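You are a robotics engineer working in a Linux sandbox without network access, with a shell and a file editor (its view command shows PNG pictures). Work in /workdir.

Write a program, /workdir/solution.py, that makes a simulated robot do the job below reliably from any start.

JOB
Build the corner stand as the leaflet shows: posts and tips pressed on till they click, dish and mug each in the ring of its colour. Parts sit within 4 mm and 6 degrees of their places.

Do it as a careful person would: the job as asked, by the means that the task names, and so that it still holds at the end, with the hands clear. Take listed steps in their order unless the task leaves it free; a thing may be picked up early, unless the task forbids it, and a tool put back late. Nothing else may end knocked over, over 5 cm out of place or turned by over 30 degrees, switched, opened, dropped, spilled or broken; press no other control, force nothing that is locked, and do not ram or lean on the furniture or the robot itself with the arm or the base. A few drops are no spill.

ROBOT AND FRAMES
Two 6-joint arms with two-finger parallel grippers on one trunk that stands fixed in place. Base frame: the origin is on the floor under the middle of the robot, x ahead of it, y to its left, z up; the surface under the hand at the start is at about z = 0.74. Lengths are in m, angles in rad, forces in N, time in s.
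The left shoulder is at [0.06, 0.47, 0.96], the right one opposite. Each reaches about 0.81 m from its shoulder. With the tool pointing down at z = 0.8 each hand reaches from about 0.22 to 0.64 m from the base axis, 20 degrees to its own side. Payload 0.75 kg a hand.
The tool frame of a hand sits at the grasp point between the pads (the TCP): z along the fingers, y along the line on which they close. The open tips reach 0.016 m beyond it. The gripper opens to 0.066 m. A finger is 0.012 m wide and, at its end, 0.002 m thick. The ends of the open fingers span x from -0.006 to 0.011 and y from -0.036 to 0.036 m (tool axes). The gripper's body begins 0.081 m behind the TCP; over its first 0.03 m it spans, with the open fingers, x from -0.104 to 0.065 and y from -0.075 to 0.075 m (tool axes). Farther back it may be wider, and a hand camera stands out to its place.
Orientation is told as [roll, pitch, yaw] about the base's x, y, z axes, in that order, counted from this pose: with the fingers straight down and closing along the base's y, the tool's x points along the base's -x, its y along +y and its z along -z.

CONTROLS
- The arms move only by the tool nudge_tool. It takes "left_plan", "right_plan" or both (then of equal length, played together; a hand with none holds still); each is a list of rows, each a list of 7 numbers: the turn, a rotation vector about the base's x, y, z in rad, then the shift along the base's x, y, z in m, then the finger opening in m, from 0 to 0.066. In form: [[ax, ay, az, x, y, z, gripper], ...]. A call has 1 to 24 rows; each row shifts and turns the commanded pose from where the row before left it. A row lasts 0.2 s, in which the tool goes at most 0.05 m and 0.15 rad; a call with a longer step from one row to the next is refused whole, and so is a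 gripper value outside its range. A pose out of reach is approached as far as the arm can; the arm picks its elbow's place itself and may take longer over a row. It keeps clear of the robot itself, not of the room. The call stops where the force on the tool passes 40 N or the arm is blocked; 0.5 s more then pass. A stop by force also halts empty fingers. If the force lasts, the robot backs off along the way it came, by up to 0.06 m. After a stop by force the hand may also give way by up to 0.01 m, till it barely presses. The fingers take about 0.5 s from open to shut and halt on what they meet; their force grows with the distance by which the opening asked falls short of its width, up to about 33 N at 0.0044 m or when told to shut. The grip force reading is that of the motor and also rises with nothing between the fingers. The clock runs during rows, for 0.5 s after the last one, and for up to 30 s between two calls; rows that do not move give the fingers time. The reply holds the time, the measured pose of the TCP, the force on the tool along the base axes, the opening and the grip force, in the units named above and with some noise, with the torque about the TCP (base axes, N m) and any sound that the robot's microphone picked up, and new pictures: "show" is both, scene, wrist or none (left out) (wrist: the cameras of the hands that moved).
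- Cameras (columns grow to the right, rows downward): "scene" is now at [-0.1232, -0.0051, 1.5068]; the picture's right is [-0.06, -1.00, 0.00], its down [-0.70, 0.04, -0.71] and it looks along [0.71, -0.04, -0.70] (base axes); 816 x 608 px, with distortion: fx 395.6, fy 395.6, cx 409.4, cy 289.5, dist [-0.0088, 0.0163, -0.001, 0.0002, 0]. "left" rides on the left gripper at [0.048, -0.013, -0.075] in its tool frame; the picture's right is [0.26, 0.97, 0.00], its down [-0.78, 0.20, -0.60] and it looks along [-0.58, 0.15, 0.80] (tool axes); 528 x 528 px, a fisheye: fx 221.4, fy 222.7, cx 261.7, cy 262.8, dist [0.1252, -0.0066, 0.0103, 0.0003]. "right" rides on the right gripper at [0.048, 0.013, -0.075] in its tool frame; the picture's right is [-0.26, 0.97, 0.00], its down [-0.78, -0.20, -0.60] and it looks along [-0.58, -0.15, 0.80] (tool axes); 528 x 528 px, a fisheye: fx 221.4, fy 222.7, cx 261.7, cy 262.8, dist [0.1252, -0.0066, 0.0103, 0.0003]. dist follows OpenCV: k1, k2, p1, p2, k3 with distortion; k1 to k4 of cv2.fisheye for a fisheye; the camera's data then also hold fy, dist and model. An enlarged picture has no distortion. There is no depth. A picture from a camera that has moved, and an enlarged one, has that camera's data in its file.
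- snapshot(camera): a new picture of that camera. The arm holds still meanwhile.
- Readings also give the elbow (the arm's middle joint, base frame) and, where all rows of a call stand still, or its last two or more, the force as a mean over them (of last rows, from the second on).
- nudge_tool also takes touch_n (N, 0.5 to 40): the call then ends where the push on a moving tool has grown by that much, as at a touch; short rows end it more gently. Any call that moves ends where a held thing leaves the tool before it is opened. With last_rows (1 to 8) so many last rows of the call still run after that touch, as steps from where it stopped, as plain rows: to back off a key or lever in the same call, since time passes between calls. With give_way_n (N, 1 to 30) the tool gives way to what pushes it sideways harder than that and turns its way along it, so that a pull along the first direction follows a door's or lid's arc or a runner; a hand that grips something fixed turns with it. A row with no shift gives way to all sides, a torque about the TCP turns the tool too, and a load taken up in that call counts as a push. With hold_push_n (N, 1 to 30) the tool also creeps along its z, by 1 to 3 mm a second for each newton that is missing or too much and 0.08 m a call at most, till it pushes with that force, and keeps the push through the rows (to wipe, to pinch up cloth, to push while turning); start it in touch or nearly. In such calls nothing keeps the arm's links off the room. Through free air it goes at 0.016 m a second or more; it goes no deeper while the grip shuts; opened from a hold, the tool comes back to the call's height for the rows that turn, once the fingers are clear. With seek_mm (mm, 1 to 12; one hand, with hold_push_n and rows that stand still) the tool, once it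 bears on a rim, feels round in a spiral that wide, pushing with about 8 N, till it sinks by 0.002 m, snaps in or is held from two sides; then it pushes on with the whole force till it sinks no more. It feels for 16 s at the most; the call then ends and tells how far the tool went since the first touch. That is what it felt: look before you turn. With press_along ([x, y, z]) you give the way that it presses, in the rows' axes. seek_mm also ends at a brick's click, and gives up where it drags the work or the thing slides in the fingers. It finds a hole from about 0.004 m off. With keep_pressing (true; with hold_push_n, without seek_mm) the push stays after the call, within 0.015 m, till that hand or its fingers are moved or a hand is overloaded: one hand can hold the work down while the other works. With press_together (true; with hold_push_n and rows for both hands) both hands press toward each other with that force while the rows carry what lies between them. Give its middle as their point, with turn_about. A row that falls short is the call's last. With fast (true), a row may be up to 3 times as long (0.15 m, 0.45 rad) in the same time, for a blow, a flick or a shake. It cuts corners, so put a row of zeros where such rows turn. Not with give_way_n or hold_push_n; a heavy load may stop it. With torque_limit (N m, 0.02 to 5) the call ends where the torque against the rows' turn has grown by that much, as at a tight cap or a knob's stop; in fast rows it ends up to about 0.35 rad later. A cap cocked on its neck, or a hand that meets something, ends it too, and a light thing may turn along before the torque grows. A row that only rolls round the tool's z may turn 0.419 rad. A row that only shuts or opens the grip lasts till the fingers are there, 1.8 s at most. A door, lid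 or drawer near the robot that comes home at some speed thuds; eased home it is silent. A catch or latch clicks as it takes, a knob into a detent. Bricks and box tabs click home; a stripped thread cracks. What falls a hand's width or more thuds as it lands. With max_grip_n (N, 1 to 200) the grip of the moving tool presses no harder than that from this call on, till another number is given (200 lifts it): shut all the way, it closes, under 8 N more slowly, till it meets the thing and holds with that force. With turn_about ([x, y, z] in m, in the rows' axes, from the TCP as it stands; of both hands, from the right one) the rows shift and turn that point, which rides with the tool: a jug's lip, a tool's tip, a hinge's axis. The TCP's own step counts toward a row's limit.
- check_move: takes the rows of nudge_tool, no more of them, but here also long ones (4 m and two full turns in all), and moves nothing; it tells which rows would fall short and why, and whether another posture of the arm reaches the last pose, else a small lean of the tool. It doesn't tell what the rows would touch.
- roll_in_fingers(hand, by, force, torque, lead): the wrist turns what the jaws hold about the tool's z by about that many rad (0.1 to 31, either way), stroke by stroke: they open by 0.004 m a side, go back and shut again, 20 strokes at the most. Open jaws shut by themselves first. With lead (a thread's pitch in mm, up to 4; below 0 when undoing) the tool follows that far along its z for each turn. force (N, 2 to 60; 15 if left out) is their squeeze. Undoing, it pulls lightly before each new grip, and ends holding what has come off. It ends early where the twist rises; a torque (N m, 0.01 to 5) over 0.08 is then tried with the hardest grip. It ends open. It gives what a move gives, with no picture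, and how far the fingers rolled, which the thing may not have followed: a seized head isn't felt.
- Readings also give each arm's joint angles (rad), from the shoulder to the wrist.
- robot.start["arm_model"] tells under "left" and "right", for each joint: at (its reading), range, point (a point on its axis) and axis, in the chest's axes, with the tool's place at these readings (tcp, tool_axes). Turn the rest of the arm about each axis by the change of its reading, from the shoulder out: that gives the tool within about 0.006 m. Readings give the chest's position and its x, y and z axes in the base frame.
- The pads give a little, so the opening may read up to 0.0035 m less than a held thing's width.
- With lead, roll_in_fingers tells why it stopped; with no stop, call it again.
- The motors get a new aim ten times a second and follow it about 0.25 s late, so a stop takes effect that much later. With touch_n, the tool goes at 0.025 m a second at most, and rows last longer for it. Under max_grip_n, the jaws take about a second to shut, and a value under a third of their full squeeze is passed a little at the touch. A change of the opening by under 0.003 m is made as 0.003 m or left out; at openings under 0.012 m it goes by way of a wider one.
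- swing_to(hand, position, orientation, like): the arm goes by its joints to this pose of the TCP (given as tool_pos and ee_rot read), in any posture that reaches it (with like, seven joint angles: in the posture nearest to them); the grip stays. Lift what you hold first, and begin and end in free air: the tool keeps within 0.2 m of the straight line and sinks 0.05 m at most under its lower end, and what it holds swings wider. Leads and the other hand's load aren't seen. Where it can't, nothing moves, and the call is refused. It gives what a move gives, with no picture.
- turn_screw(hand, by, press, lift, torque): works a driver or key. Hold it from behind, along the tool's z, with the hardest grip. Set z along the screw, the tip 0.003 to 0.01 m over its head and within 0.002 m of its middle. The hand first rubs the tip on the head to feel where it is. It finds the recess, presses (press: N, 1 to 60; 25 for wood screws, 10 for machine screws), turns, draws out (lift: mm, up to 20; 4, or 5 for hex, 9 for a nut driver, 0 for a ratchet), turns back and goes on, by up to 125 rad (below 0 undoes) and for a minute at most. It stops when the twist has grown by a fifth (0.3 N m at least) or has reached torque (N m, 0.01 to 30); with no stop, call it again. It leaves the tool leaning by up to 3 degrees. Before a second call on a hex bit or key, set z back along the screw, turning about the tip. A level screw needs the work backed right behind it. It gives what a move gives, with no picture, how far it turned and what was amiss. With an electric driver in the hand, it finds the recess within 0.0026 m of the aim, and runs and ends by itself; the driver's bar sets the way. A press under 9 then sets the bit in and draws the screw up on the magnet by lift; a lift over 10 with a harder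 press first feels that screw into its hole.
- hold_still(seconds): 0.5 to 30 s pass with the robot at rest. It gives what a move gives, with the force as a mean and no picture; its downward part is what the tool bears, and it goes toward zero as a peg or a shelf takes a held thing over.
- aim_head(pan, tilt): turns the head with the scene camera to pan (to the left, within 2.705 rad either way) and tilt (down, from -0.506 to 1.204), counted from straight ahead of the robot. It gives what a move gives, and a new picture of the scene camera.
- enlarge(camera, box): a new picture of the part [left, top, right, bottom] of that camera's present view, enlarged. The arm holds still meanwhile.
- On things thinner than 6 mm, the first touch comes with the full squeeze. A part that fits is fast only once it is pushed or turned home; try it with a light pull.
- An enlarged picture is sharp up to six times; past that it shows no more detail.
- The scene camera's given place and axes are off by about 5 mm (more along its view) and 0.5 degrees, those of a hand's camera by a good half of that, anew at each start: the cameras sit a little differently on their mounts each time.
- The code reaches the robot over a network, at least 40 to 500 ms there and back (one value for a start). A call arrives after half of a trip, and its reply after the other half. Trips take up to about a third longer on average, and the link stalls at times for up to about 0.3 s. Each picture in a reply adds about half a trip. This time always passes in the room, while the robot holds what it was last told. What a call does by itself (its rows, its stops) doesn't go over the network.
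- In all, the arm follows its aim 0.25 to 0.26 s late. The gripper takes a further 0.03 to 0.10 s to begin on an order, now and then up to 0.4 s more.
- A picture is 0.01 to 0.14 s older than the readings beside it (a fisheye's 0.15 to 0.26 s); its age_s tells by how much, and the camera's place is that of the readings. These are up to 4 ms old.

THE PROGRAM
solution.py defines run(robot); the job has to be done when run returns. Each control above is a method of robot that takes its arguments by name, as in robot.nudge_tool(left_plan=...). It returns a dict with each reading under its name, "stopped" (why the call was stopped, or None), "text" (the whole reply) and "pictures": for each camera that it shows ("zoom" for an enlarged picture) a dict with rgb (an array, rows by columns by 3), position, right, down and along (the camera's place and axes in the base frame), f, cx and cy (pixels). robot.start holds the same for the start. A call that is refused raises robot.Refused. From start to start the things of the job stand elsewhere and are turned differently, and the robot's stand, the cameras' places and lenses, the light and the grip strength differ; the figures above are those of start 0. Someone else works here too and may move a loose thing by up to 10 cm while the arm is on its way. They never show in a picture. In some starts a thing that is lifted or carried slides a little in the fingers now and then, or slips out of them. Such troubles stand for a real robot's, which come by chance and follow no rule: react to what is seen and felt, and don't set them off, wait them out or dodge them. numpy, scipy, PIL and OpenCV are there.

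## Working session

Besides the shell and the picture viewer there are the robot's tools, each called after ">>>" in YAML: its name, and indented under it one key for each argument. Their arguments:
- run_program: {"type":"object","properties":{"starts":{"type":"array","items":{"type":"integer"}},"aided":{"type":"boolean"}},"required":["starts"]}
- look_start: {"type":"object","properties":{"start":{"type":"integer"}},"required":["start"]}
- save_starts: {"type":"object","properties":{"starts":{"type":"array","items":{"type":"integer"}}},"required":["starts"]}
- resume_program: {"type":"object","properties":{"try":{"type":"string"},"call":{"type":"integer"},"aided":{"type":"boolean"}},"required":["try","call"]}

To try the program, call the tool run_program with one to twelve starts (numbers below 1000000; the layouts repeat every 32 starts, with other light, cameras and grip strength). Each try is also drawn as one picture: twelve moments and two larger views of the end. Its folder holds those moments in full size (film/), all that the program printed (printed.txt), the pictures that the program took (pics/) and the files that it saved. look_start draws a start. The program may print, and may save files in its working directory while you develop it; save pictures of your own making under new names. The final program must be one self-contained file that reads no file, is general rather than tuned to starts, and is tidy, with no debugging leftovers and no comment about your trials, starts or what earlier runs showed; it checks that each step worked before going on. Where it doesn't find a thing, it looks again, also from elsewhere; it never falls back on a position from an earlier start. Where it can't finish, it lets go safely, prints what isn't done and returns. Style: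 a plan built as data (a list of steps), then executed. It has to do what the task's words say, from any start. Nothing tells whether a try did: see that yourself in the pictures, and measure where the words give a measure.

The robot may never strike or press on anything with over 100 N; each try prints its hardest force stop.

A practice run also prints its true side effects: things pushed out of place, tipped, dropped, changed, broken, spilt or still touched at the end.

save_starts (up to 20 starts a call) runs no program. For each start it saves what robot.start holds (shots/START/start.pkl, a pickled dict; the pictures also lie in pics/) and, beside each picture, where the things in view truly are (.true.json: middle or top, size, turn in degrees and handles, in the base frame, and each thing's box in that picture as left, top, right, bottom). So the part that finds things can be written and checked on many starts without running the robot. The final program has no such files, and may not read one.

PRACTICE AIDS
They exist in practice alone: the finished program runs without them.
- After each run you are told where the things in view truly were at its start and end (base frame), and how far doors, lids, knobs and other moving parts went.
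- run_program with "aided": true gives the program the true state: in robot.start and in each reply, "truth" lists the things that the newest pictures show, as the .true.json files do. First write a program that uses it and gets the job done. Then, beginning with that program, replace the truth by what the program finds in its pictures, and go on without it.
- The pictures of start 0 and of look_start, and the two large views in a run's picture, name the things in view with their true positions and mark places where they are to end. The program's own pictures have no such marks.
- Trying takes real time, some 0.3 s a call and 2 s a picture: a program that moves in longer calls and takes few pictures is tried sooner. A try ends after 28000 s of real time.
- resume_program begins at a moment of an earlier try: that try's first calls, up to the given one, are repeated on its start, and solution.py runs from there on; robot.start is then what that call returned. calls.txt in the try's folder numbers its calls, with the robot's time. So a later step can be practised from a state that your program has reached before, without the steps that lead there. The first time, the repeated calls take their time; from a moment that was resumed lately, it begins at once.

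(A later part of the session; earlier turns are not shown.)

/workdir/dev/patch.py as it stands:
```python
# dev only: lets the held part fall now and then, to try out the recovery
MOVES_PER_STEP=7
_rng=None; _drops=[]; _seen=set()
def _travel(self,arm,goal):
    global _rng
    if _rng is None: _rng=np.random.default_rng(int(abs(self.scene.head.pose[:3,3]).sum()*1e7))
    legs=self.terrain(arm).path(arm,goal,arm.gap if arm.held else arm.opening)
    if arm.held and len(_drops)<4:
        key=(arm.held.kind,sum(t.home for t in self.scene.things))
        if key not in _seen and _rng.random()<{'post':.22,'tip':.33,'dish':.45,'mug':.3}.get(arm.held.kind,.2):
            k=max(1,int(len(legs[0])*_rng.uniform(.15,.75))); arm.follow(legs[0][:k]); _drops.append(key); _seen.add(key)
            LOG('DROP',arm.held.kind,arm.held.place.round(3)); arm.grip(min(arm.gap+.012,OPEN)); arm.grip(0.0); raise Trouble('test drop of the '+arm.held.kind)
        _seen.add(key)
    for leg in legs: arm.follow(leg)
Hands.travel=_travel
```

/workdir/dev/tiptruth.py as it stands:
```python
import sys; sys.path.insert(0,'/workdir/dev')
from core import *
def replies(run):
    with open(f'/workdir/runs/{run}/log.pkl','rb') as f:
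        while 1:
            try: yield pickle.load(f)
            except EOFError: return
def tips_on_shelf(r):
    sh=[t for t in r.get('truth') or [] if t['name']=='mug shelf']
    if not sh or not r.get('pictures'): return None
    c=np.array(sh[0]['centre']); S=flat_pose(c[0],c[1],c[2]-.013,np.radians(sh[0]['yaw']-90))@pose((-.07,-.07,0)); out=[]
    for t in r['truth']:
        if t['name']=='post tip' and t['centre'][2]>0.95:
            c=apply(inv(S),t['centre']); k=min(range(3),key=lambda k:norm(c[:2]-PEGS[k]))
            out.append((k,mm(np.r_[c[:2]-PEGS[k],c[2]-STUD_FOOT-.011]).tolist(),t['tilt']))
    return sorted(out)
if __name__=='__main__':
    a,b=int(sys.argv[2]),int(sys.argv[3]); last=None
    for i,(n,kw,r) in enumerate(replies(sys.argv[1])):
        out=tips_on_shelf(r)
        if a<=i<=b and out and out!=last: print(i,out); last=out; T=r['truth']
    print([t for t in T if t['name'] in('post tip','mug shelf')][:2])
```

```bash
cd /workdir; for s in 4008 4011; do echo == $s; grep -v LAG runs/048_start$s/dev.log | grep -v -E "press |hover|grasp miss|  down |heard snap" | cut -c1-170 | awk '/DROP/{f=1} f' | grep -v "look#" | tail -62; done
```

```text
== 4008
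683 2142 ways [0.58 0.41 0.74 0.23]
683 2143 PRINT Trouble: the tip is another way round
695 2225 found tip 0.32 [ 0.634 -0.164  0.749] axis [ 0. -1.  0.] [  68.2 -172.6    0.5]
700 2248  deliver stop [ 0.373 -0.278  0.745] gap 16.3 [ 0.38 -0.26  0.98  0.34  1.88 -2.86]
715 2303 ROUTE tip on the x right cost 1.7 lean 0.60 w20 [ 0.373 -0.277  0.745] [ 0.59 -0.58  1.3  -0.04  1.46  0.03]
720 2313 ways [0.44 0.44 0.21 0.39 0.39 0.3  0.31 0.28 0.21 0.29 0.27 0.23 0.39 0.44 0.29]
723 2318 ways [0.6  0.61 0.3  0.64 0.65 0.37 0.31 0.26 0.23 0.38 0.38 0.24 0.37 0.4  0.36]
727 2326  deliver seat [ 0.478 -0.004  0.964] gap 17.8 [ 0.79 -0.81  0.93  0.24  0.91  2.58]
739 2394 ways [0.39 0.7  0.33 0.43]
739 2396 PRINT Trouble: the tip is another way round
755 2496 found tip 0.35 [ 0.633 -0.166  0.749] axis [-0.1 -1.   0. ] [  67.1 -174.9    0.5]
760 2515  deliver seat [ 0.478 -0.003  0.964] gap 17.8 [ 0.67 -0.74  0.87  0.65  1.06 -1.04]
802 2698 ways [0.62 0.26 0.28 0.25]
808 2720  PUSH tip right cost 1.0 lean 1.18 [ 0.6  -0.69  0.98  1.2   1.08 -0.14]
852 2814 follow base (0.01,) 0.67946744 0.8773857 [ 0.0012  0.0004 -0.      0.0001 -0.     -0.0018]
866 2965 found tip 0.20 [ 0.301 -0.111  0.751] axis [-0.  0. -1.] [-264.8 -119.9    2. ]
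870 2984 found tip 0.37 [ 0.446 -0.105  0.75 ] axis [ 1.   0.2 -0. ] [ -21.8 -100.2 -225.5]
881 3032 PRINT Trouble: no arm can take a tip to its seat
894 3099 found tip 0.26 [ 0.508 -0.314  0.749] axis [ 1.   0.2 -0. ] [  40.5 -309.3 -225.5]
899 3118 found tip 0.21 [ 0.569 -0.308  0.751] axis [ 0.  0. -1.] [ 101.1 -302.5 -224. ]
921 3231 found tip 0.28 [0.643 0.185 0.749] axis [-0.1 -1.  -0. ] [ 164.7   81.5 -225.5]
934 3294 found tip 0.42 [ 0.378 -0.105  0.75 ] axis [ 1. -0.  0.] [ -89.7 -100.1 -225.5]
945 3341 PRINT Trouble: no arm can take a tip to its seat
985 3522 found tip 0.27 [0.643 0.185 0.749] axis [-0.1 -1.  -0. ] [ 164.8   81.6 -225.5]
995 3560 found tip 0.25 [ 0.303 -0.108  0.749] axis [-0.8  0.6 -0. ] [-263.4 -116.9    0.5]
999 3575 found tip 0.42 [ 0.367 -0.105  0.75 ] axis [ 1. -0. -0.] [-101.   -99.7 -225.5]
1010 3613 PRINT Trouble: no arm can take a tip to its seat
1023 3663 found tip 0.27 [ 0.637 -0.172  0.749] axis [-0.1  1.   0. ] [ 168.9 -167.2 -225.5]
1050 3765 found tip 0.25 [0.643 0.185 0.75 ] axis [-0.1 -1.   0. ] [ 164.7   82.1 -225.5]
1059 3795 found tip 0.27 [0.369 0.166 0.75 ] axis [ 1.  -0.1 -0. ] [-197.3  157.1    0.5]
1063 3807 found tip 0.29 [ 0.427 -0.107  0.749] axis [ 1. -0. -0.] [ -40.7 -101.5 -225.5]
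1063 3807 found tip 0.38 [ 0.698 -0.228  0.751] axis [ 0. -0. -1.] [ 229.8 -223.2 -224. ]
1074 3841 ROUTE mug(aside) on the x right cost 6.0 lean 0.50 w48 [ 0.69  -0.282  0.74 ] [ 0.33 -0.44  0.86 -0.11  0.67  0.07]
1081 3860 PRINT Trouble: the right camera does not show the things near it where expected
1091 3875 recheck mug q-0.00 share0.99
1091 3875 recheck tip q-0.00 share0.99
1091 3877 found mug 0.83 [ 0.664 -0.337  0.778] axis [ 0. -0.  1.] [12.6  3.1  0. ]
1094 3900 found tip 0.33 [ 0.507 -0.314  0.75 ] axis [ 1.   0.1 -0. ] [  39.3 -309.5 -225.5]
1121 4013 found tip 0.25 [0.643 0.185 0.749] axis [-0.1 -1.   0. ] [ 164.6   81.9 -225.5]
1130 4054 found tip 0.24 [0.646 0.225 0.75 ] axis [-0.5 -0.9 -0. ] [ 79.6 216.2   0.5]
1134 4070 found tip 0.38 [ 0.411 -0.107  0.749] axis [1.  0.1 0. ] [ -57.  -101.6 -225.5]
1145 4114 ROUTE tip on the x right cost 11.0 lean 0.07 w20 [ 0.4   -0.107  0.749] [ 0.82 -0.55  1.1  -0.01  1.07  0.69]
1150 4137 ways [0.16 0.22 0.17 0.15 0.11 0.17 0.17 0.14 0.2  0.18 0.   0.05 0.16 0.1  0.16]
1150 4138 PRINT Trouble: the right camera does not show the tip where expected
1163 4192 found tip 0.33 [ 0.507 -0.315  0.749] axis [ 1.   0.1 -0. ] [  38.7 -310.5 -225.5]
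1189 4316 found tip 0.28 [0.643 0.184 0.75 ] axis [-0.1 -1.   0. ] [ 164.6   81.3 -225.5]
1198 4358 found tip 0.22 [0.638 0.181 0.749] axis [ 0.1  1.  -0. ] [ 159.7   78.2 -225.5]
1202 4375 found tip 0.29 [ 0.437 -0.107  0.749] axis [-0.9 -0.3 -0. ] [ -31.  -102.  -225.5]
1202 4376 found tip 0.26 [ 0.807 -0.601  0.751] axis [ 0.  0. -1.] [ 339.1 -596.3 -224. ]
1209 4404 found tip 0.40 [0.311 0.181 0.749] axis [ 1.   0.2 -0. ] [-167.2   77.8 -225.5]
1213 4428 ROUTE tip on the x left cost 9.4 lean 0.13 w20 [0.3   0.179 0.749] [-0.94 -0.9   1.83  0.23  0.61  1.81]
1222 4466 ways [ 0.16  0.08  0.22  0.06  0.1   0.15 -0.01  0.15  0.19  0.11  0.11  0.14  0.02  0.07  0.09]
1222 4466 PRINT Trouble: the left camera does not show the tip where expected
1235 4522 found tip 0.33 [ 0.507 -0.315  0.749] axis [ 1.   0.1 -0. ] [ -58.9 -324.4    0.5]
1240 4538 found tip 0.24 [ 0.622 -0.313  0.751] axis [ 0. -0. -1.] [  56.4 -322.2    2. ]
1261 4643 found tip 0.30 [ 0.633 -0.166  0.749] axis [-0.1 -1.  -0. ] [  67.  -174.7    0.5]
1271 4684 found tip 0.20 [0.645 0.178 0.75 ] axis [ 0.7  0.7 -0. ] [ 79.1 168.9   0.5]
1275 4700 found tip 0.44 [ 0.402 -0.106  0.75 ] axis [1. 0. 0.] [-163.7 -114.6    0.5]
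1286 4735 PRINT Trouble: no arm can take a tip to its seat
1299 4795 found tip 0.30 [ 0.507 -0.315  0.749] axis [1.  0.1 0. ] [ -59.  -324.5    0.5]
1310 4820 PRINT Not done: tip on the mug shelf, mug on the mug shelf
1310 4820 end
== 4011
176  634 ROUTE post on the x right cost 0.8 lean 0.50 w18 [ 0.463 -0.152  0.745] [ 0.53 -0.76  1.4   0.57  0.79 -1.43]
189  661  deliver seat [0.392 0.088 0.76 ] gap 16.6 [ 1.05 -0.47  0.79 -0.07  0.76  0.06]
227  765 ROUTE soap shelf on the x left cost 0.3 lean 0.00 w3 [0.486 0.329 0.745] [-0.41 -0.91  1.78  0.05  0.7  -0.31]
241  802  deliver seat [0.509 0.13  0.845] gap 2.2 [-0.79 -0.69  0.96  0.05  1.28 -0.96]
269  873 ROUTE dish on the x right cost 0.8 lean 0.60 w3 [ 0.584 -0.16   0.745] [ 0.71 -0.45  1.   -0.72  0.64  1.2 ]
285  915  deliver seat [0.462 0.052 0.859] gap 4.2 [ 0.96 -0.59  0.86  0.    0.71 -0.07]
286  921 DROP dish [ 0.584 -0.161  0.921]
287  922    heard thud
288  923 PRINT Trouble: test drop of the dish
299  974 found post 0.53 [ 0.67  -0.159  0.751] axis [-0.  1.  0.] [185.4  11.   -3.1]
299  977 found dish 0.91 [ 0.581 -0.158  0.758] axis [0. 0. 1.] [-0.9  3.8 -0.5]
299  978 ROUTE dish on the x right cost 1.0 lean 0.60 w3 [ 0.581 -0.158  0.745] [ 0.72 -0.45  1.02 -0.73  0.64  1.22]
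312 1029  deliver seat [0.461 0.053 0.859] gap 3.8 [ 0.96 -0.59  0.85 -0.    0.72 -0.05]
337 1097 ROUTE post on the x right cost 2.7 lean 1.00 w18 [ 0.461 -0.262  0.745] [ 0.19 -0.43  1.    0.69  1.69 -2.32]
348 1122  deliver seat [0.498 0.113 0.862] gap 16.2 [ 0.92 -0.49  0.71  0.2   0.38 -0.27]
391 1248 ROUTE post on the x right cost 1.0 lean 0.70 w18 [ 0.461 -0.207  0.745] [ 0.36 -0.54  1.06  0.56  1.43 -2.17]
402 1269  deliver seat [0.523 0.006 0.862] gap 16.3 [ 0.83 -0.66  0.86 -0.12  0.67  0.14]
403 1274 DROP post [ 0.466 -0.202  0.925]
404 1276    heard thud
405 1276 PRINT Trouble: test drop of the post
416 1293 found post 0.22 [0.521 0.141 0.787] axis [-0. -0.  1.] [ 20.8  32.2 -20. ]
416 1317 found post 0.40 [ 0.668 -0.05   0.753] axis [-0.  1.  0.] [143.4 -53.3 -53.6]
416 1327 ROUTE tip(aside) on the x right cost 8.5 lean 0.60 w20 [ 0.624 -0.082  0.74 ] [ 0.59 -0.27  0.66  0.15  0.61 -0.3 ]
421 1358 ways [0.76 0.76 0.31 0.46 0.39 0.35 0.26 0.43 0.42 0.54 0.54 0.41 0.26 0.34 0.55]
424 1363 ways [0.89 0.89 0.35 0.54 0.48 0.31 0.33 0.27 0.5  0.6  0.55 0.37 0.31 0.4  0.57]
429 1375  deliver stop [ 0.36  -0.075  0.74 ] gap 17.9 [ 0.71 -0.54  1.22  0.61  1.07 -2.  ]
430 1381 DROP tip [ 0.568 -0.079  0.791]
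432 1383 PRINT Trouble: test drop of the tip
443 1406 recheck post q0.38 share0.91
445 1442 found tip 0.50 [ 0.558 -0.09   0.751] axis [-0.  0.  1.] [-5.1  3.6  0. ]
445 1458 ROUTE mug(aside) on the x right cost 5.9 lean 0.30 w48 [ 0.61  -0.25   0.745] [ 0.42 -0.53  0.95 -0.12  0.86  0.22]
456 1511  deliver stop [0.355 0.005 0.74 ] gap 45.6 [ 1.03 -0.63  1.17 -0.06  0.74  0.03]
470 1578 ROUTE tip(aside) on the x right cost 8.2 lean 0.50 w20 [ 0.558 -0.09   0.74 ] [ 0.6  -0.43  0.94  0.29  0.65 -0.65]
474 1620 ways [0.6  0.6  0.36 0.38 0.4  0.48 0.39 0.38 0.45 0.45 0.52 0.6  0.64 0.48 0.37]
477 1630 ways [0.48 0.5  0.27 0.39 0.53 0.5  0.43 0.43 0.37 0.55 0.67 0.6  0.49 0.42 0.42]
477 1631 PRINT Trouble: the tip is another way round
487 1663 recheck post q0.37 share0.60
487 1663 recheck post q0.42 share0.91
487 1663 recheck tip q0.42 share0.99
487 1681 ROUTE tip(aside) on the x right cost 11.3 lean 0.37 w20 [ 0.566 -0.08   0.749] [ 0.63 -0.4   0.86  0.11  0.76  2.75]
493 1731 ways [0.34 0.46 0.4  0.3  0.27 0.42 0.43 0.41 0.43 0.39 0.39 0.25 0.37 0.35 0.32]
493 1732 PRINT Trouble: the right camera does not show the tip where expected
503 1764 recheck post q-0.09 share0.35
503 1764 recheck post q0.40 share0.93
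505 1803 found tip 0.47 [ 0.567 -0.092  0.749] axis [-0.  1. -0.] [ 4.4  2.3 -1.5]
505 1816 ROUTE tip(aside) on the x right cost 10.5 lean 0.63 w20 [ 0.568 -0.103  0.75 ] [ 0.49 -0.25  0.65  0.63  0.99  1.73]
511 1868 ways [0.43 0.46 0.41 0.32 0.32 0.42 0.42 0.43 0.42 0.39 0.37 0.34 0.4  0.4  0.32]
515 1880 ways [0.3  0.35 0.32 0.41 0.27 0.31 0.21 0.46 0.44 0.46 0.34 0.31 0.32 0.4  0.34]
515 1880 PRINT Trouble: the right camera does not show the tip where expected
525 1912 recheck post q0.40 share0.59
525 1912 recheck post q0.38 share0.94
527 1949 found tip 0.47 [ 0.568 -0.092  0.749] axis [-0.1  1.  -0. ] [ 4.6  2.3 -1.5]
527 1964 ROUTE tip(aside) on the x right cost 11.1 lean 0.73 w20 [ 0.568 -0.103  0.749] [ 0.47 -0.23  0.65  0.74  1.01 -1.52]
533 2015 ways [0.4  0.48 0.36 0.28 0.3  0.41 0.43 0.43 0.39 0.33 0.43 0.47 0.47 0.32 0.34]
537 2030 ways [0.41 0.44 0.39 0.36 0.34 0.39 0.37 0.28 0.46 0.41 0.26 0.37 0.41 0.38 0.27]
541 2045    SHORT row 1 (row 1: joint 2 at its end (1 is at the shoulder); short by 0.006 m and 0.017 rad)
541 2045 PRINT Trouble: the right arm stopped: right hand out of reach, approached as far as the arm can
551 2072 recheck post q-0.07 share0.38
551 2072 recheck post q0.35 share0.94
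551 2072 recheck tip q0.41 share0.95
557 2084 PRINT Not done: post on the soap shelf, post on the soap shelf, mug shelf on the soap shelf, tip on the mug shelf, tip on the mug shelf, tip on the mug shelf, mu
557 2084 end
```

```bash
cd /workdir; grep -l "left the tool" runs/*/printed.txt runs/*/dev.log 2>/dev/null | cut -d/ -f2 | sort -u; ls runs | cut -c1-3 | sort | uniq -c | tail -24 | tr '\n' ' '; for f in $(grep -l "left the tool" runs/*/dev.log); do echo $f; grep -v LAG $f | grep -B2 -A7 "STOPPED.*left the tool" | grep -E "deliver|STOPPED|found|ROUTE" | cut -c1-130; done 2>/dev/null | head -90
```

```text
024_start31
025_start2
032_start20
035_start26
035_start29
047_start2019
048_start4018
      1 022       2 023       4 024       8 025      12 026       1 027       1 028       8 029       1 030       1 031       8 032       4 033       1 034       8 035       8 036       2 037       8 038       8 039       8 040       1 044       1 045       1 046       8 047       8 048 runs/024_start31/dev.log
 55  218  deliver seat [0.496 0.103 0.76 ] gap 16.5 [ 0.94 -0.38  0.71 -0.07  0.39  0.04]
 56  222    STOPPED stopped in row 10 (right hand): the held thing left the tool; the commanded pose is now the measured one
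 64  246 found post 0.36 [0.235 0.332 0.751] axis [-0.  1.  0.] [-180.2  437.1  -40.7]
 67  265 found tip 0.26 [ 0.46  -0.042  0.749] axis [-0.  1. -0.] [17.5 -5.6  0.5]
 67  268 ROUTE post on the x right cost 2.5 lean 0.80 w18 [ 0.481 -0.156  0.745] [ 0.37 -0.55  1.12  0.83  1.22 -2.11]
runs/025_start2/dev.log
488 1088    STOPPED stopped in row 5 (left hand): the held thing left the tool; the commanded pose is now the measured one
498 1107 found mug shelf 0.94 [0.504 0.206 0.758] axis [-0. -0.  1.] [-6.3  1.1 -0. ]
498 1109 ROUTE mug shelf on the x left cost 0.8 lean 0.30 w3 [0.573 0.278 0.745] [-0.46 -0.79  1.55  0.22  0.59 -0.65]
512 1137  deliver seat [0.521 0.059 0.947] gap 2.1 [-0.86 -0.74  0.73  0.18  1.41 -0.77]
689 1506    STOPPED stopped in row 6 (right hand): the held thing left the tool; the commanded pose is now the measured one
runs/032_start20/dev.log
170  556    STOPPED stopped in row 6 (left hand): the held thing left the tool; the commanded pose is now the measured one
179  574 found soap shelf 0.96 [0.406 0.377 0.76 ] axis [ 0. -0.  1.] [1.2 7.  0.5]
179  576 ROUTE soap shelf on the x left cost 0.4 lean 0.10 w3 [0.477 0.446 0.745] [-0.32 -1.03  2.    0.06  0.71  0.63]
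190  601  deliver seat [0.593 0.205 0.845] gap 2.3 [-0.64 -0.75  1.06  0.01  1.36  0.7 ]
232  689  deliver stop [0.348 0.11  0.74 ] gap 3.8 [ 1.03 -0.41  0.94  0.63  0.68 -1.25]
233  698    STOPPED stopped in row 22 (right hand): the held thing left the tool; the commanded pose is now the measured one
243  717 found dish 0.86 [0.327 0.088 0.753] axis [ 0. -0.  1.] [ 0.1  5.5 -0.5]
243  719 ROUTE dish on the x left cost 0.2 lean 0.15 w3 [0.327 0.088 0.74 ] [-0.89 -0.76  1.51 -0.03  0.7  -0.21]
254  744  deliver seat [0.513 0.165 0.859] gap 2.7 [-0.53 -0.7   0.94 -0.07  1.2  -0.02]
runs/035_start26/dev.log
385 1036  deliver seat [0.572 0.117 0.947] gap 2.2 [-0.66 -0.85  0.92  0.1   1.23 -0.41]
386 1039    STOPPED stopped in row 6 (left hand): the held thing left the tool; the commanded pose is now the measured one
395 1057 found mug shelf 0.88 [0.55  0.366 0.758] axis [0. 0. 1.] [-9.2 -9.9  2. ]
395 1059 ROUTE mug shelf on the x left cost 0.4 lean 0.20 w3 [0.606 0.448 0.745] [-0.14 -0.8   1.57 -0.25  0.68  0.97]
405 1084  deliver seat [0.574 0.117 0.947] gap 2.2 [-0.71 -0.82  0.86 -0.16  1.39  0.69]
runs/035_start29/dev.log
521 1837  deliver stop [0.41  0.28  0.745] gap 16.9 [-0.51 -0.91  1.8   0.04  0.62 -0.88]
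522 1843    STOPPED stopped in row 7 (left hand): the held thing left the tool; the commanded pose is now the measured one
535 1883 found tip 0.25 [ 0.436 -0.047  0.75 ] axis [0. 1. 0.] [-47.   -5.7  -1.5]
541 1904 ROUTE tip(aside) on the x right cost 6.3 lean 0.10 w20 [ 0.384 -0.202  0.745] [ 0.69 -0.84  1.66 -0.02  0.71  0.22]
runs/047_start2019/dev.log
847 2692  deliver seat [0.421 0.212 0.961] gap 46.6 [-0.65 -1.35  1.56  0.07  0.91 -0.13]
848 2698    STOPPED stopped in row 8 (left hand): the held thing left the tool; the commanded pose is now the measured one [[-0.6,
859 2744 found mug 0.96 [ 0.43  -0.081  0.769] axis [1.  0.2 0. ] [0.1 2.3 0. ]
859 2746 ROUTE mug on the x right cost 9.0 lean 0.12 w48 [ 0.393 -0.091  0.769] [ 0.77 -0.37  0.71  0.08  1.33  0.47]
runs/048_start4018/dev.log
149  545  deliver seat [0.442 0.054 0.76 ] gap 16.5 [ 0.92 -0.52  0.91  0.11  0.6  -0.22]
151  555    STOPPED stopped in row 4 (right hand): the held thing left the tool; the commanded pose is now the measured one [[-0.2
162  603 found post 0.42 [ 0.669 -0.18   0.751] axis [-0.  1.  0.] [ 113.2 -126.3  -55.6]
162  607 ROUTE post on the x right cost 1.1 lean 0.60 w18 [ 0.462 -0.205  0.745] [ 0.8  -0.53  1.   -0.56  1.47  2.3 ]
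174  655  deliver seat [0.442 0.054 0.76 ] gap 16.5 [ 1.03 -0.48  0.84 -0.46  0.72  0.77]
```

```bash
cd /workdir; cat src/d_vision.py
```

```text
# ----------------------------------------------------------------------------
# Pictures, and fitting the models' edges to them
# ----------------------------------------------------------------------------

GRADIENT_UNIT = 1e-4


def camera_pose(picture):
    u, _, v = np.linalg.svd(np.array([picture["right"], picture["down"], picture["along"]], float).T)
    return pose(picture["position"], u @ v)


def features(rgb):
    """Brightness, orange against blue and green, on the scale of LOOKS."""
    red, green, blue = np.moveaxis(np.float32(rgb), -1, 0)
    total = red + green + blue + 30
    return np.stack([0.12 * np.log(total / 3), (red - blue) / total, (green - (red + blue) / 2) / total], -1)


def sample(image, pixels):
    flat = np.asarray(pixels, np.float32).reshape(-1, 2)
    grid = np.resize(flat, (len(flat) // 1024 + 1, 1024, 2))
    values = cv2.remap(image, grid, None, cv2.INTER_LINEAR, borderMode=cv2.BORDER_REPLICATE)
    return values.reshape(-1, image.shape[2])[:len(flat)].reshape(*np.shape(pixels)[:-1], image.shape[2])


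class Rig:
    """What a camera rides on."""

    def __init__(self, frame):
        self.pose = frame


class View:
    """A picture taken by a camera that sits at `mount` on `rig`."""

    def __init__(self, picture, rig, mount=np.eye(4)):
        self.rig, self.mount = rig, mount
        self.focal = np.array([picture["f"], picture.get("fy", picture["f"])], float)
        self.middle = np.array([picture["cx"], picture["cy"]], float)
        self.model, self.dist = picture.get("model"), picture.get("dist")
        self.rgb = np.ascontiguousarray(picture["rgb"], np.uint8)
        self.size = np.array(self.rgb.shape[1::-1])
        self.gradients = {}

    @property
    def pose(self):
        return self.rig.pose @ self.mount

    @property
    def eye(self):
        return self.pose[:3, 3]

    def project(self, points):
        p = apply(inv(self.pose), points)
        if self.model == "fisheye":
            angle = np.arctan2(np.hypot(p[..., :1], p[..., 1:2]), p[..., 2:])
            xy = unit(p[..., :2]) * angle * np.polyval([*self.dist[::-1], 1], angle ** 2)
        else:
            xy = p[..., :2] / np.maximum(p[..., 2:], 1e-4)
            if self.model:
                k1, k2, p1, p2, k3 = self.dist
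                r2 = np.minimum((xy ** 2).sum(-1, keepdims=True), 4.0)
                xy = xy * (np.polyval([k3, k2, k1, 1], r2) + 2 * xy @ [[p2], [p1]]) + r2 * [p2, p1]
        return xy * self.focal + self.middle

    def rays(self, pixels):
        xy = (pixels - self.middle) / self.focal
        if self.model == "fisheye":
            angles = np.linspace(0, 1.7, 600)
            angle = np.interp(norm(xy, axis=1), angles * np.polyval([*self.dist[::-1], 1], angles ** 2), angles)
            local = np.c_[unit(xy) * np.sin(angle)[:, None], np.cos(angle)]
        else:
            if self.model:
                xy = cv2.undistortPoints(xy[:, None], np.eye(3), np.array(self.dist, float))[:, 0]
            local = unit(np.c_[xy, np.ones(len(xy))])
        return local @ self.pose[:3, :3].T

    def shows(self, pixels, border=4):
        inside = ((pixels > border) & (pixels < self.size - 1 - border)).all(-1)
        if self.model == "fisheye":
            inside &= norm(pixels - self.middle, axis=-1) < 275
        return inside

    def scale_at(self, point):
        """About how many pixels a metre takes at that point."""
        return self.focal[0] / norm(point - self.eye)

    def detail(self, point):
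        """The same, but nothing where the point is not in the picture."""
        return self.scale_at(point) * self.shows(self.project(point), 15)

    def gradient(self, blur):
        """The steps of the features along the rows and the columns, as high as they are at an edge.

        It takes little memory: it counts in whole GRADIENT_UNITs, and is the smaller the more it is blurred.
        """
        if blur not in self.gradients:
            down, right = np.gradient(cv2.GaussianBlur(features(self.rgb), (0, 0), blur), axis=(0, 1))
            steps = np.dstack([right, down]) * float(2.5 * np.hypot(blur, 1) / GRADIENT_UNIT)
            self.gradients[blur] = cv2.resize(steps, (self.size // int(blur)).tolist()).astype(np.int16)
        return self.gradients[blur]


class Edges:
    """The points of a thing's edges at which a view should show a change of colour."""

    def __init__(self, view, thing, things, spacing=5.0):
        self.view, self.thing = view, thing
        eye, scale = view.eye, view.scale_at(thing.centre)
        pieces = [piece for solid in thing.solids
                  for piece in solid.edges(apply(inv(thing.pose), eye), max(spacing / scale, 0.0006))]
        local, along = (np.vstack(part) for part in zip(*pieces))
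        points, along = apply(thing.pose, local), along @ thing.pose[:3, :3].T
        shown = view.shows(view.project(points)) & ((points - eye) @ view.pose[:3, Z] > 0.005)
        local, points, along = local[shown], points[shown], along[shown]
        across = unit(np.cross(points - eye, along))
        beside = points + np.multiply.outer([-2.5 / scale - 0.0003, -0.0003, 0.0003, 2.5 / scale + 0.0003], across)
        depth, material, owner = (a.reshape(4, -1) for a in cast(things, eye, unit(beside - eye).reshape(-1, 3)))
        changes = np.nan_to_num(np.diff(LOOK[material], axis=0))
        change, (before, size, after) = changes[1], norm(changes, axis=2)
        front = np.argmin(depth[1:3], axis=0) + 1, np.arange(len(points))
        wooden = WOODEN[material].all(0)
        keep = ((owner[front] == things.index(thing)) & (abs(depth[front] - norm(points - eye, axis=1)) < 0.008)
                & (size > 0.05) & (np.maximum(before, after) < np.where(wooden, 0.6, 0.35) * size))
        for fickle, foils in FICKLE.items():
            keep &= (material != MATERIAL[fickle]).all(0) | np.isin(material, [MATERIAL[foil] for foil in foils]).any(0)
        self.local, self.change, self.wooden = local[keep], change[keep], wooden[keep]
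        self.outward = -np.diff((owner[1:3, keep] == things.index(thing)).astype(int), axis=0)[0]
        self.pixels = self.targets = view.project(points[keep])
        self.normals = unit(view.project(points[keep] + 1e-4 * along[keep]) - self.pixels)[:, ::-1] * [1, -1]
        side = view.project(points[keep] + 1e-4 * across[keep]) - self.pixels
        self.normals *= np.sign((side * self.normals).sum(1, keepdims=True))
        self.found = np.zeros(len(self.local), bool)

    def __len__(self):
        return len(self.local)

    def strength(self, steps, some=slice(None)):
        """The share of the expected change that is in these steps; between two kinds of wood any change counts."""
        change = np.float32(self.change[some])
        expected = (steps * (change / (change ** 2).sum(1, keepdims=True))).sum(-1)
        return np.where(self.wooden[some], np.hypot(2 * steps[..., 0], steps[..., 1]) / 0.13, expected)

    def search(self, reach):
        """Looks up to `reach` pixels across each edge for the change of colour."""
        offsets = np.arange(-reach - 4, reach + 4.1, 0.5)[:, None]
        line, along = self.pixels + offsets[..., None] * self.normals, self.normals[:, ::-1] * [1, -1]
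        strip = np.mean([sample(self.view.rgb, line + k * along) for k in (-1.5, 0, 1.5)], axis=0)
        step = self.strength(8 * gaussian_filter1d(features(strip), 2.0, axis=0, order=1))
        peak = (step >= np.roll(step, 1, 0)) & (step > np.roll(step, -1, 0)) & (abs(offsets) <= reach)
        merit = np.where(peak, np.minimum(step, 1.2) * np.exp(-(offsets / (1.3 * reach)) ** 2), 0)
        best, points = merit.argmax(0), np.arange(len(self))
        self.found = (merit[best, points] > 0) & (step[best, points] > 0.17)
        # The features tell which edge it is, but lean toward its dark side: the plain colours tell where it lies.
        slope = norm(gaussian_filter1d(strip, 1.5, axis=0, order=1), axis=-1)
        best = np.where(abs(offsets - offsets[best, 0]) <= 1.5, slope, 0).argmax(0).clip(1, len(offsets) - 2)
        before, top, after = (slope[best + k, points] for k in (-1, 0, 1))
        bend = np.minimum(before - 2 * top + after, -1e-9)
        offset = offsets[best, 0] + 0.25 * np.clip((before - after) / bend, -1, 1)
        self.targets = self.pixels + np.where(self.found, offset, 0)[:, None] * self.normals

    def errors(self):
        return ((self.targets - self.view.project(apply(self.thing.pose, self.local))) * self.normals).sum(1)

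    def contrast(self, gradient, pixels, some=slice(None)):
        """For each set of places of the points: how well the edges show there, 1 at best."""
        steps = sample(gradient, (pixels + 0.5) * (gradient.shape[1::-1] / self.view.size) - 0.5)
        x, y = np.float32(GRADIENT_UNIT * self.normals[some]).T[..., None]
        across = self.strength(x * steps[..., :3] + y * steps[..., 3:], some)
        along = self.strength(y * steps[..., :3] - x * steps[..., 3:], some)
        return np.clip(2.5 * (across - abs(along)), -0.3, 1).mean(-1)

    def motion(self, body):
        """How the points move in the picture with a twist of a body."""
        sign = self.thing.moves_with(body) - (body is self.view.rig)
        if not sign:
            return np.zeros((len(self), 2, 6))
        points = apply(self.thing.pose, self.local)
        here = self.view.project(points)
        shift = np.stack([self.view.project(points + 1e-5 * axis) - here for axis in np.eye(3)], -1) / 1e-5
        return sign * np.concatenate([shift, np.cross((points - body.pose[:3, 3])[:, None], shift)], -1)

    def slopes(self, free):
        """How the errors fall with a twist of each free body."""
        return np.hstack([np.einsum("ij,ijk->ik", self.normals, self.motion(body)) for body in free])


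def all_edges(views, things, subjects):
    return [edges for view in views for thing in subjects if len(edges := Edges(view, thing, things))]


def likeness(views, things, subjects):
    """How well the subjects' edges show in the pictures (1 at best), and how many points of them are in sight."""
    edges = all_edges(views, things, subjects)
    count = sum(map(len, edges))
    return sum(len(e) * e.contrast(e.view.gradient(1), e.pixels) for e in edges) / (count + 3), count


def move_body(body, twist, things):
    """Twists a body, and with it what it holds."""
    before = body.pose
    body.pose = twisted(before, twist)
    for thing in things:
        if thing is not body and thing.moves_with(body):
            thing.pose = body.pose @ inv(before) @ thing.pose


def hunt(views, things, subjects, body, covariance, effort=1.0):
    """Tries many likely twists of a body, and applies the one that lays the edges best on the pictures."""
    edges = all_edges(views, things, subjects)
    if not edges:
        return
    some = slice(None, None, sum(map(len, edges)) // 200 + 1)
    root = np.linalg.cholesky(covariance)
    motions = [e.motion(body)[some] @ root for e in edges]
    shares = np.array([len(m) for m in motions]) / sum(map(len, motions))
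    random, best = np.random.default_rng(0), np.zeros((1, 6))
    for width, count in zip((1.3, 0.45, 0.2, 0.1), (effort * np.array([4000, 2000, 1000, 1000])).astype(int)):
        tries = np.vstack([best, np.resize(best, (count, 6)) + width * random.standard_normal((count, 6))])
        score = -0.004 * (tries ** 2).sum(1)
        for e, motion, share in zip(edges, motions, shares):
            blur = 2 ** int(np.log2(np.clip(width * np.median(norm(motion, axis=(1, 2))) / 2.5, 1, 8)))
            for batch in np.array_split(np.arange(len(tries)), len(tries) // 1000 + 1):
                pixels = e.pixels[some] + np.tensordot(tries[batch], motion, (1, 2))
                score[batch] += share * e.contrast(e.view.gradient(blur), pixels, some)
        best = tries[np.argsort(-score)[:25]]
    move_body(body, root @ best[0], things)


def fit(views, things, subjects, priors, reaches=(8, 5, 3), starts=None):
    """Moves the bodies in `priors` (body: covariance) till the subjects' edges lie on the pictures.

    `starts` has the poses from which some priors count. Returns the covariance of each body.
    """
    free = list(priors)
    firmness = block_diag(*[inv(priors[body]) for body in free])
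    moved = np.concatenate([twist_between((starts or {}).get(body, body.pose), body.pose) for body in free])
    for reach in reaches:
        edges = all_edges(views, things, subjects)
        for e in edges:
            e.search(reach)
        slopes = [e.slopes(free) for e in edges]
        for width in (0.6 * reach, 0.35 * reach, 0.25 * reach):
            normal, pull = firmness.copy(), -firmness @ moved
            for e, slope in zip(edges, slopes):
                noise = np.hypot(1.0, 0.00025 * e.view.scale_at(e.thing.centre))
                errors = e.errors()
                weight = e.found / (1 + (errors / width) ** 2) ** 2 / noise ** 2
                # A whole outline may show a little too wide or too narrow: that tells nothing of the distance.
                swell = weight * e.outward
                weighted = slope.T * weight - np.outer(slope.T @ swell, swell) / (swell @ e.outward + 2 / noise ** 2)
                normal += weighted @ slope
                pull += weighted @ errors
            step = np.linalg.solve(normal, pull)
            moved = moved + step
            for body, twist in zip(free, step.reshape(-1, 6)):
                move_body(body, twist, things)
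    covariance = inv(normal)
    return {body: covariance[6 * k:6 * k + 6, 6 * k:6 * k + 6] for k, body in enumerate(free)}


def keep_best(bodies, attempt, choices):
    """Makes an attempt with each choice, from the same poses; the bodies stay as the best-scored one has left them."""
    def put(frames):
        for body, frame in zip(bodies, frames):
            body.pose = frame

    starts, results = [body.pose for body in bodies], []
    for choice in choices:
        put(starts)
        results.append((attempt(choice), [body.pose for body in bodies]))
    LOG("tries", np.round([result[0] for result in results], 2))
    put(max(results, key=lambda result: result[0])[1])


def scan(view, things, floors, kind, attitudes, within):
    """Scores and poses at which one more thing, resting on one of the floors, would fit the picture."""
    grid = np.mgrid[0:view.size[1]:3, 0:view.size[0]:3][::-1]
    pixels = grid.reshape(2, -1).T
    rays = view.rays(pixels)
    depth, material, _ = cast(floors, view.eye, rays)
    spots = view.eye + rays * np.minimum(depth, 9)[:, None]
    explained = np.isfinite(cast([thing for thing in things if thing not in floors], view.eye, rays)[0])
    explained = cv2.dilate(explained.reshape(grid.shape[1:]).astype(np.float32), np.ones((3, 3)))
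    gradient = view.gradient(1.5 if kind in ROUND else 2.5)
    gradient = gradient * (1 - cv2.resize(explained, gradient.shape[1::-1]))[..., None]
    usable = np.flatnonzero(view.shows(pixels) & within(spots))
    patches = np.c_[pixels // (0.25 * view.focal), material][usable]
    guesses = []
    for patch in np.unique(patches, axis=0):
        places = spots[usable[(patches == patch).all(1)]]
        middle, floor = places.mean(0), "table or tray" if kind == "base" else list(LOOKS)[int(patch[2])]
        backdrop = Thing("floor", pose(middle), [box((-2, 2), (-2, 2), (-0.02, 0), floor)])
        for attitude in attitudes:
            thing = Thing(kind, pose(middle) @ attitude)
            edges = Edges(view, thing, [thing, backdrop], 3.0)
            if len(edges) < 10:
                continue
            points, shifts = apply(thing.pose, edges.local), places - middle
            for count, keep in ((14, len(shifts) // 30 + 10), (60, 25)):
                some = slice(None, None, max(1, len(points) // count))
                scores = edges.contrast(gradient, view.project(points[some] + shifts[:, None]), some)
                order = np.argsort(-scores)[:keep]
                shifts, scores = shifts[order], scores[order]
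            guesses += zip(scores, pose(shifts) @ thing.pose)
    return guesses


def colouring(view, things, thing):
    """How well a view shows a thing's colours; the base must not show a shelf's ring, and a tray is dark."""
    pixels = view.project(thing.centre) + thing.size * view.scale_at(thing.centre) * DISC
    pixels = pixels[view.shows(pixels)]
    _, material, owner = cast(things, view.eye, view.rays(pixels))
    own, shown = owner == things.index(thing), features(sample(view.rgb, pixels))
    if not own.any():
        return 1.0
    bright, orange, green = shown[own].T
    if thing.kind == "base":
        return max(0, 1 - 20 * np.mean((orange < -0.07) | (green > 0.06)))
    if thing.kind == "tray":
        return np.clip(4 * np.mean(bright < np.percentile(shown[:, 0], 75) - 0.045) - 0.5, 0, 1)
    hues = LOOK[material[own], 1:]
    coloured = norm(hues, axis=1) > 0.2
    right = coloured & ((shown[own, 1:] * hues).sum(1) > (0.2 if thing.kind in FLAT else 0.35) * (hues ** 2).sum(1))
    return min(1, 1.3 * (right.sum() + 1) / (coloured.sum() + 1))
```

```bash
cd /workdir; grep -n "DROP" runs/048_start4008/dev.log | cut -c1-100; cat dev/t52.py; sed -n 1,60p dev/runner.py; python3 dev/t52.py 048_start4008 600 1310 tip 2>&1 | tail -30
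```

```text
89:212  745 DROP soap shelf [0.461 0.316 0.893]
193:489 1492 DROP mug shelf [0.613 0.329 0.919]
259:634 1957 DROP tip [ 0.413 -0.074  1.004]
"""changes of the true poses over a run: t52.py RUN a b [name..]"""
import sys; sys.path.insert(0,'/workdir/dev')
from tiptruth import *
a,b=int(sys.argv[2]),int(sys.argv[3]); last={}
for i,(n,kw,r) in enumerate(replies(sys.argv[1])):
    if not r.get('pictures') or not a<=i<=b: continue
    for t in r.get('truth') or []:
        if not any(k in t['name'] for k in sys.argv[4:]): continue
        key=np.r_[t['centre'],t['tilt']/1000,t['yaw']/1000*('tip' not in t['name'])]; old=last.setdefault(t['name'],[])
        if not any(abs(key-o).max()<0.0025 for o in old): old.append(key); print(i,t['name'],t['centre'],'yaw',t['yaw'],'tilt',t['tilt'])
import sys,time,io,traceback; sys.path.insert(0,'/workdir/dev')
import core
from core import *
from tiptruth import tips_on_shelf
class P(pickle.Pickler):
    def persistent_id(s,o): return 'robot' if isinstance(o,Rec) else None
def run(robot):
    cv2.setNumThreads(1)
    cfg=json.load(open('/workdir/dev/cfg.json')); rec=Rec(robot); out=open('dev.log','w'); t0=time.time(); S=dict(n=0,truth=[],base=0)
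    def say(*a): print('%3d %4.0f'%(rec.n+S['base'],time.time()-t0),*a,file=out,flush=True)
    put=rec._put
    def _put(name,kw,r):
        if r.get('truth') and r.get('pictures'): S['truth']=r['truth']
        if r.get('heard'): say('   heard',r['heard'])
        if r.get('stopped'): say('   STOPPED',r['stopped'],[r.get(h+'_ft_force') for h in('left','right')])
        for k in r:
            if 'out of reach' in k: say('   SHORT',r[k])
        put(name,kw,r); rec._last=r
    rec._put=_put
    NAMES={'marble stand base':'base','bamboo post':'post','post tip':'tip','round soap dish':'dish','tooth mug':'mug'}
    def err(t):
        if t is None: return None
        c=[(np.array(u['centre']),u) for u in S['truth'] if NAMES.get(u['name'],u['name'])==t.kind]
        if not c: return None
        mid=apply(t.pose,{'base':(.07,.07,.016),'soap shelf':(.07,.07,.0145),'mug shelf':(.07,.07,.013),'dish':(0,0,.0115),'mug':(0,0,.037)}.get(t.kind,t.middle))
        p,u=min(c,key=lambda a:norm(a[0]-mid)); return mid-p,u
    def LOG(tag,*a):
        if tag=='camera': say(tag,a[0],mm(a[1]),'q%.2f'%a[2][0])
        elif tag=='found':
            if a[1]>0.2: e=err(a[2]); say(tag,a[0],'%.2f'%a[1],a[2].centre.round(3),'axis',a[2].pose[:3,2].round(1),mm(e[0]) if e else '')
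        elif tag=='lag':
            if abs(a[1]).max()>0.02: say('   LAG',a[0].name,(a[1]*1e3).round(),'mm',mm((a[0].linkage.jacobian(a[0].joints)@a[1])[:3]),'q',a[0].joints.round(2),'F',a[0].reading('ft_force'))
        elif tag=='tries': pass
        elif tag=='recheck':
            if a[1]<0.45: say(tag,a[0].kind,'q%.2f share%.2f'%a[1:])
        elif tag=='look':
            sc,arm,part,views,subjects,starts,q=a; S['n']+=1; E=all_edges(views,sc.bodies,subjects)
            for e in E: e.search(3)
            if cfg.get('dump'):
                keep=[(v.rgb,v.gradients) for v in views]
                for v in views: v.rgb=cv2.imencode('.png',v.rgb.astype(np.uint8))[1]; v.gradients={}
                with open('look%03d.pk'%S['n'],'wb') as f: P(f).dump((sc,arm,part,views,subjects))
                for v,(a_,b_) in zip(views,keep): v.rgb,v.gradients=a_,b_
            ims=[draw(v,E) for v in views]; ims=[cv2.resize(im,(int(im.shape[1]*528/im.shape[0]),528)) for im in ims]
            cv2.imwrite('dbg%03d_%s.jpg'%(S['n'],part.kind.replace(' ','') if part else 'x'),np.hstack(ims)[...,::-1],[1,92])
            e=err(part); eb=err((sc.of_kind('base') or [None])[0])
            rel=''
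            if part and part.in_hand: rel=' inhand '+str(mm(twist_between(inv(starts[arm.hand])@starts[part],inv(arm.pose)@part.pose)))
            elif part: rel=' part '+str(mm(twist_between(starts[part],part.pose)[:3]))
            say('  look#%d'%S['n'],'q',np.round(q,2),'hand',mm(twist_between(starts[arm.hand],arm.pose)),rel,*(['err',mm(e[0]-eb[0]),'tilt',e[1]['tilt']] if e and eb else []))
        elif tag=='route':
            r=a[1]; g=inv(r.part.pose)@r.tool; say('ROUTE',r.part.kind+'(aside)'*bool(r.ghosts),'on the x',r.arm.name,'cost %.1f lean %.2f w%.0f'%(r.cost,np.arccos(np.clip(-r.tool[2,2],-1,1)),r.width*1e3),r.part.place.round(3),r.arm.joints_for(r.tool).round(2))
        elif tag=='push': r=a[0]; say(' PUSH',r.part.kind,r.arm.name,'cost %.1f lean %.2f'%(r.cost,np.arccos(-r.tool[2,2])),r.arm.joints_for(r.tool).round(2))
        elif tag=='grasp': arm,part,g=a; say('  grasp miss',mm(twist_between(part.pose@g,arm.pose)))
        elif tag=='deliver': arm,f,seated=a; say(' deliver','seat' if seated else 'stop',f[:3,3].round(3),'gap %.1f'%(arm.gap*1e3),arm.joints_for(f@inv(arm.held.pose)@arm.pose).round(2))
        elif tag in('hover','down'): part,seat=a[-2:]; say('  '+tag,mm(twist_between(seat,part.pose)))
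        elif tag=='press': arm,f,st=a; say('  press',f,mm(twist_between(st,arm.pose)),'F',arm.reading('ft_force'))
        elif tag=='state':
            b=a[0]
            keep,b.troubles=b.troubles,None
600 post tip [0.408, -0.091, 0.751] yaw 91.0 tilt 0
600 post tip [0.479, 0.103, 0.979] yaw -2.0 tilt 0
600 post tip [0.348, -0.147, 0.756] yaw -29.0 tilt 0
616 post tip [0.479, 0.103, 0.975] yaw -2.0 tilt 0
644 post tip [0.453, -0.087, 0.749] yaw -146.0 tilt 84
644 post tip [0.566, 0.009, 0.749] yaw 124.0 tilt 84
678 post tip [0.341, -0.186, 0.794] yaw 60.0 tilt 83
682 post tip [0.344, -0.192, 0.771] yaw 60.0 tilt 89
689 post tip [0.295, -0.551, 1.032] yaw -109.0 tilt 49
705 post tip [0.364, -0.277, 0.826] yaw 87.0 tilt 3
709 post tip [0.359, -0.278, 0.799] yaw 88.0 tilt 1
720 post tip [0.374, -0.266, 0.754] yaw 126.0 tilt 84
735 post tip [0.47, -0.001, 1.001] yaw -19.0 tilt 81
748 post tip [0.294, -0.554, 1.022] yaw 41.0 tilt 32
756 post tip [0.293, -0.553, 1.019] yaw 41.0 tilt 32
768 post tip [0.469, -0.003, 1.021] yaw 139.0 tilt 4
775 post tip [0.466, -0.004, 0.992] yaw 138.0 tilt 0
780 post tip [0.467, -0.007, 0.991] yaw 137.0 tilt 0
794 post tip [0.466, -0.005, 0.981] yaw 138.0 tilt 2
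828 post tip [0.468, -0.005, 0.975] yaw 138.0 tilt 0
```

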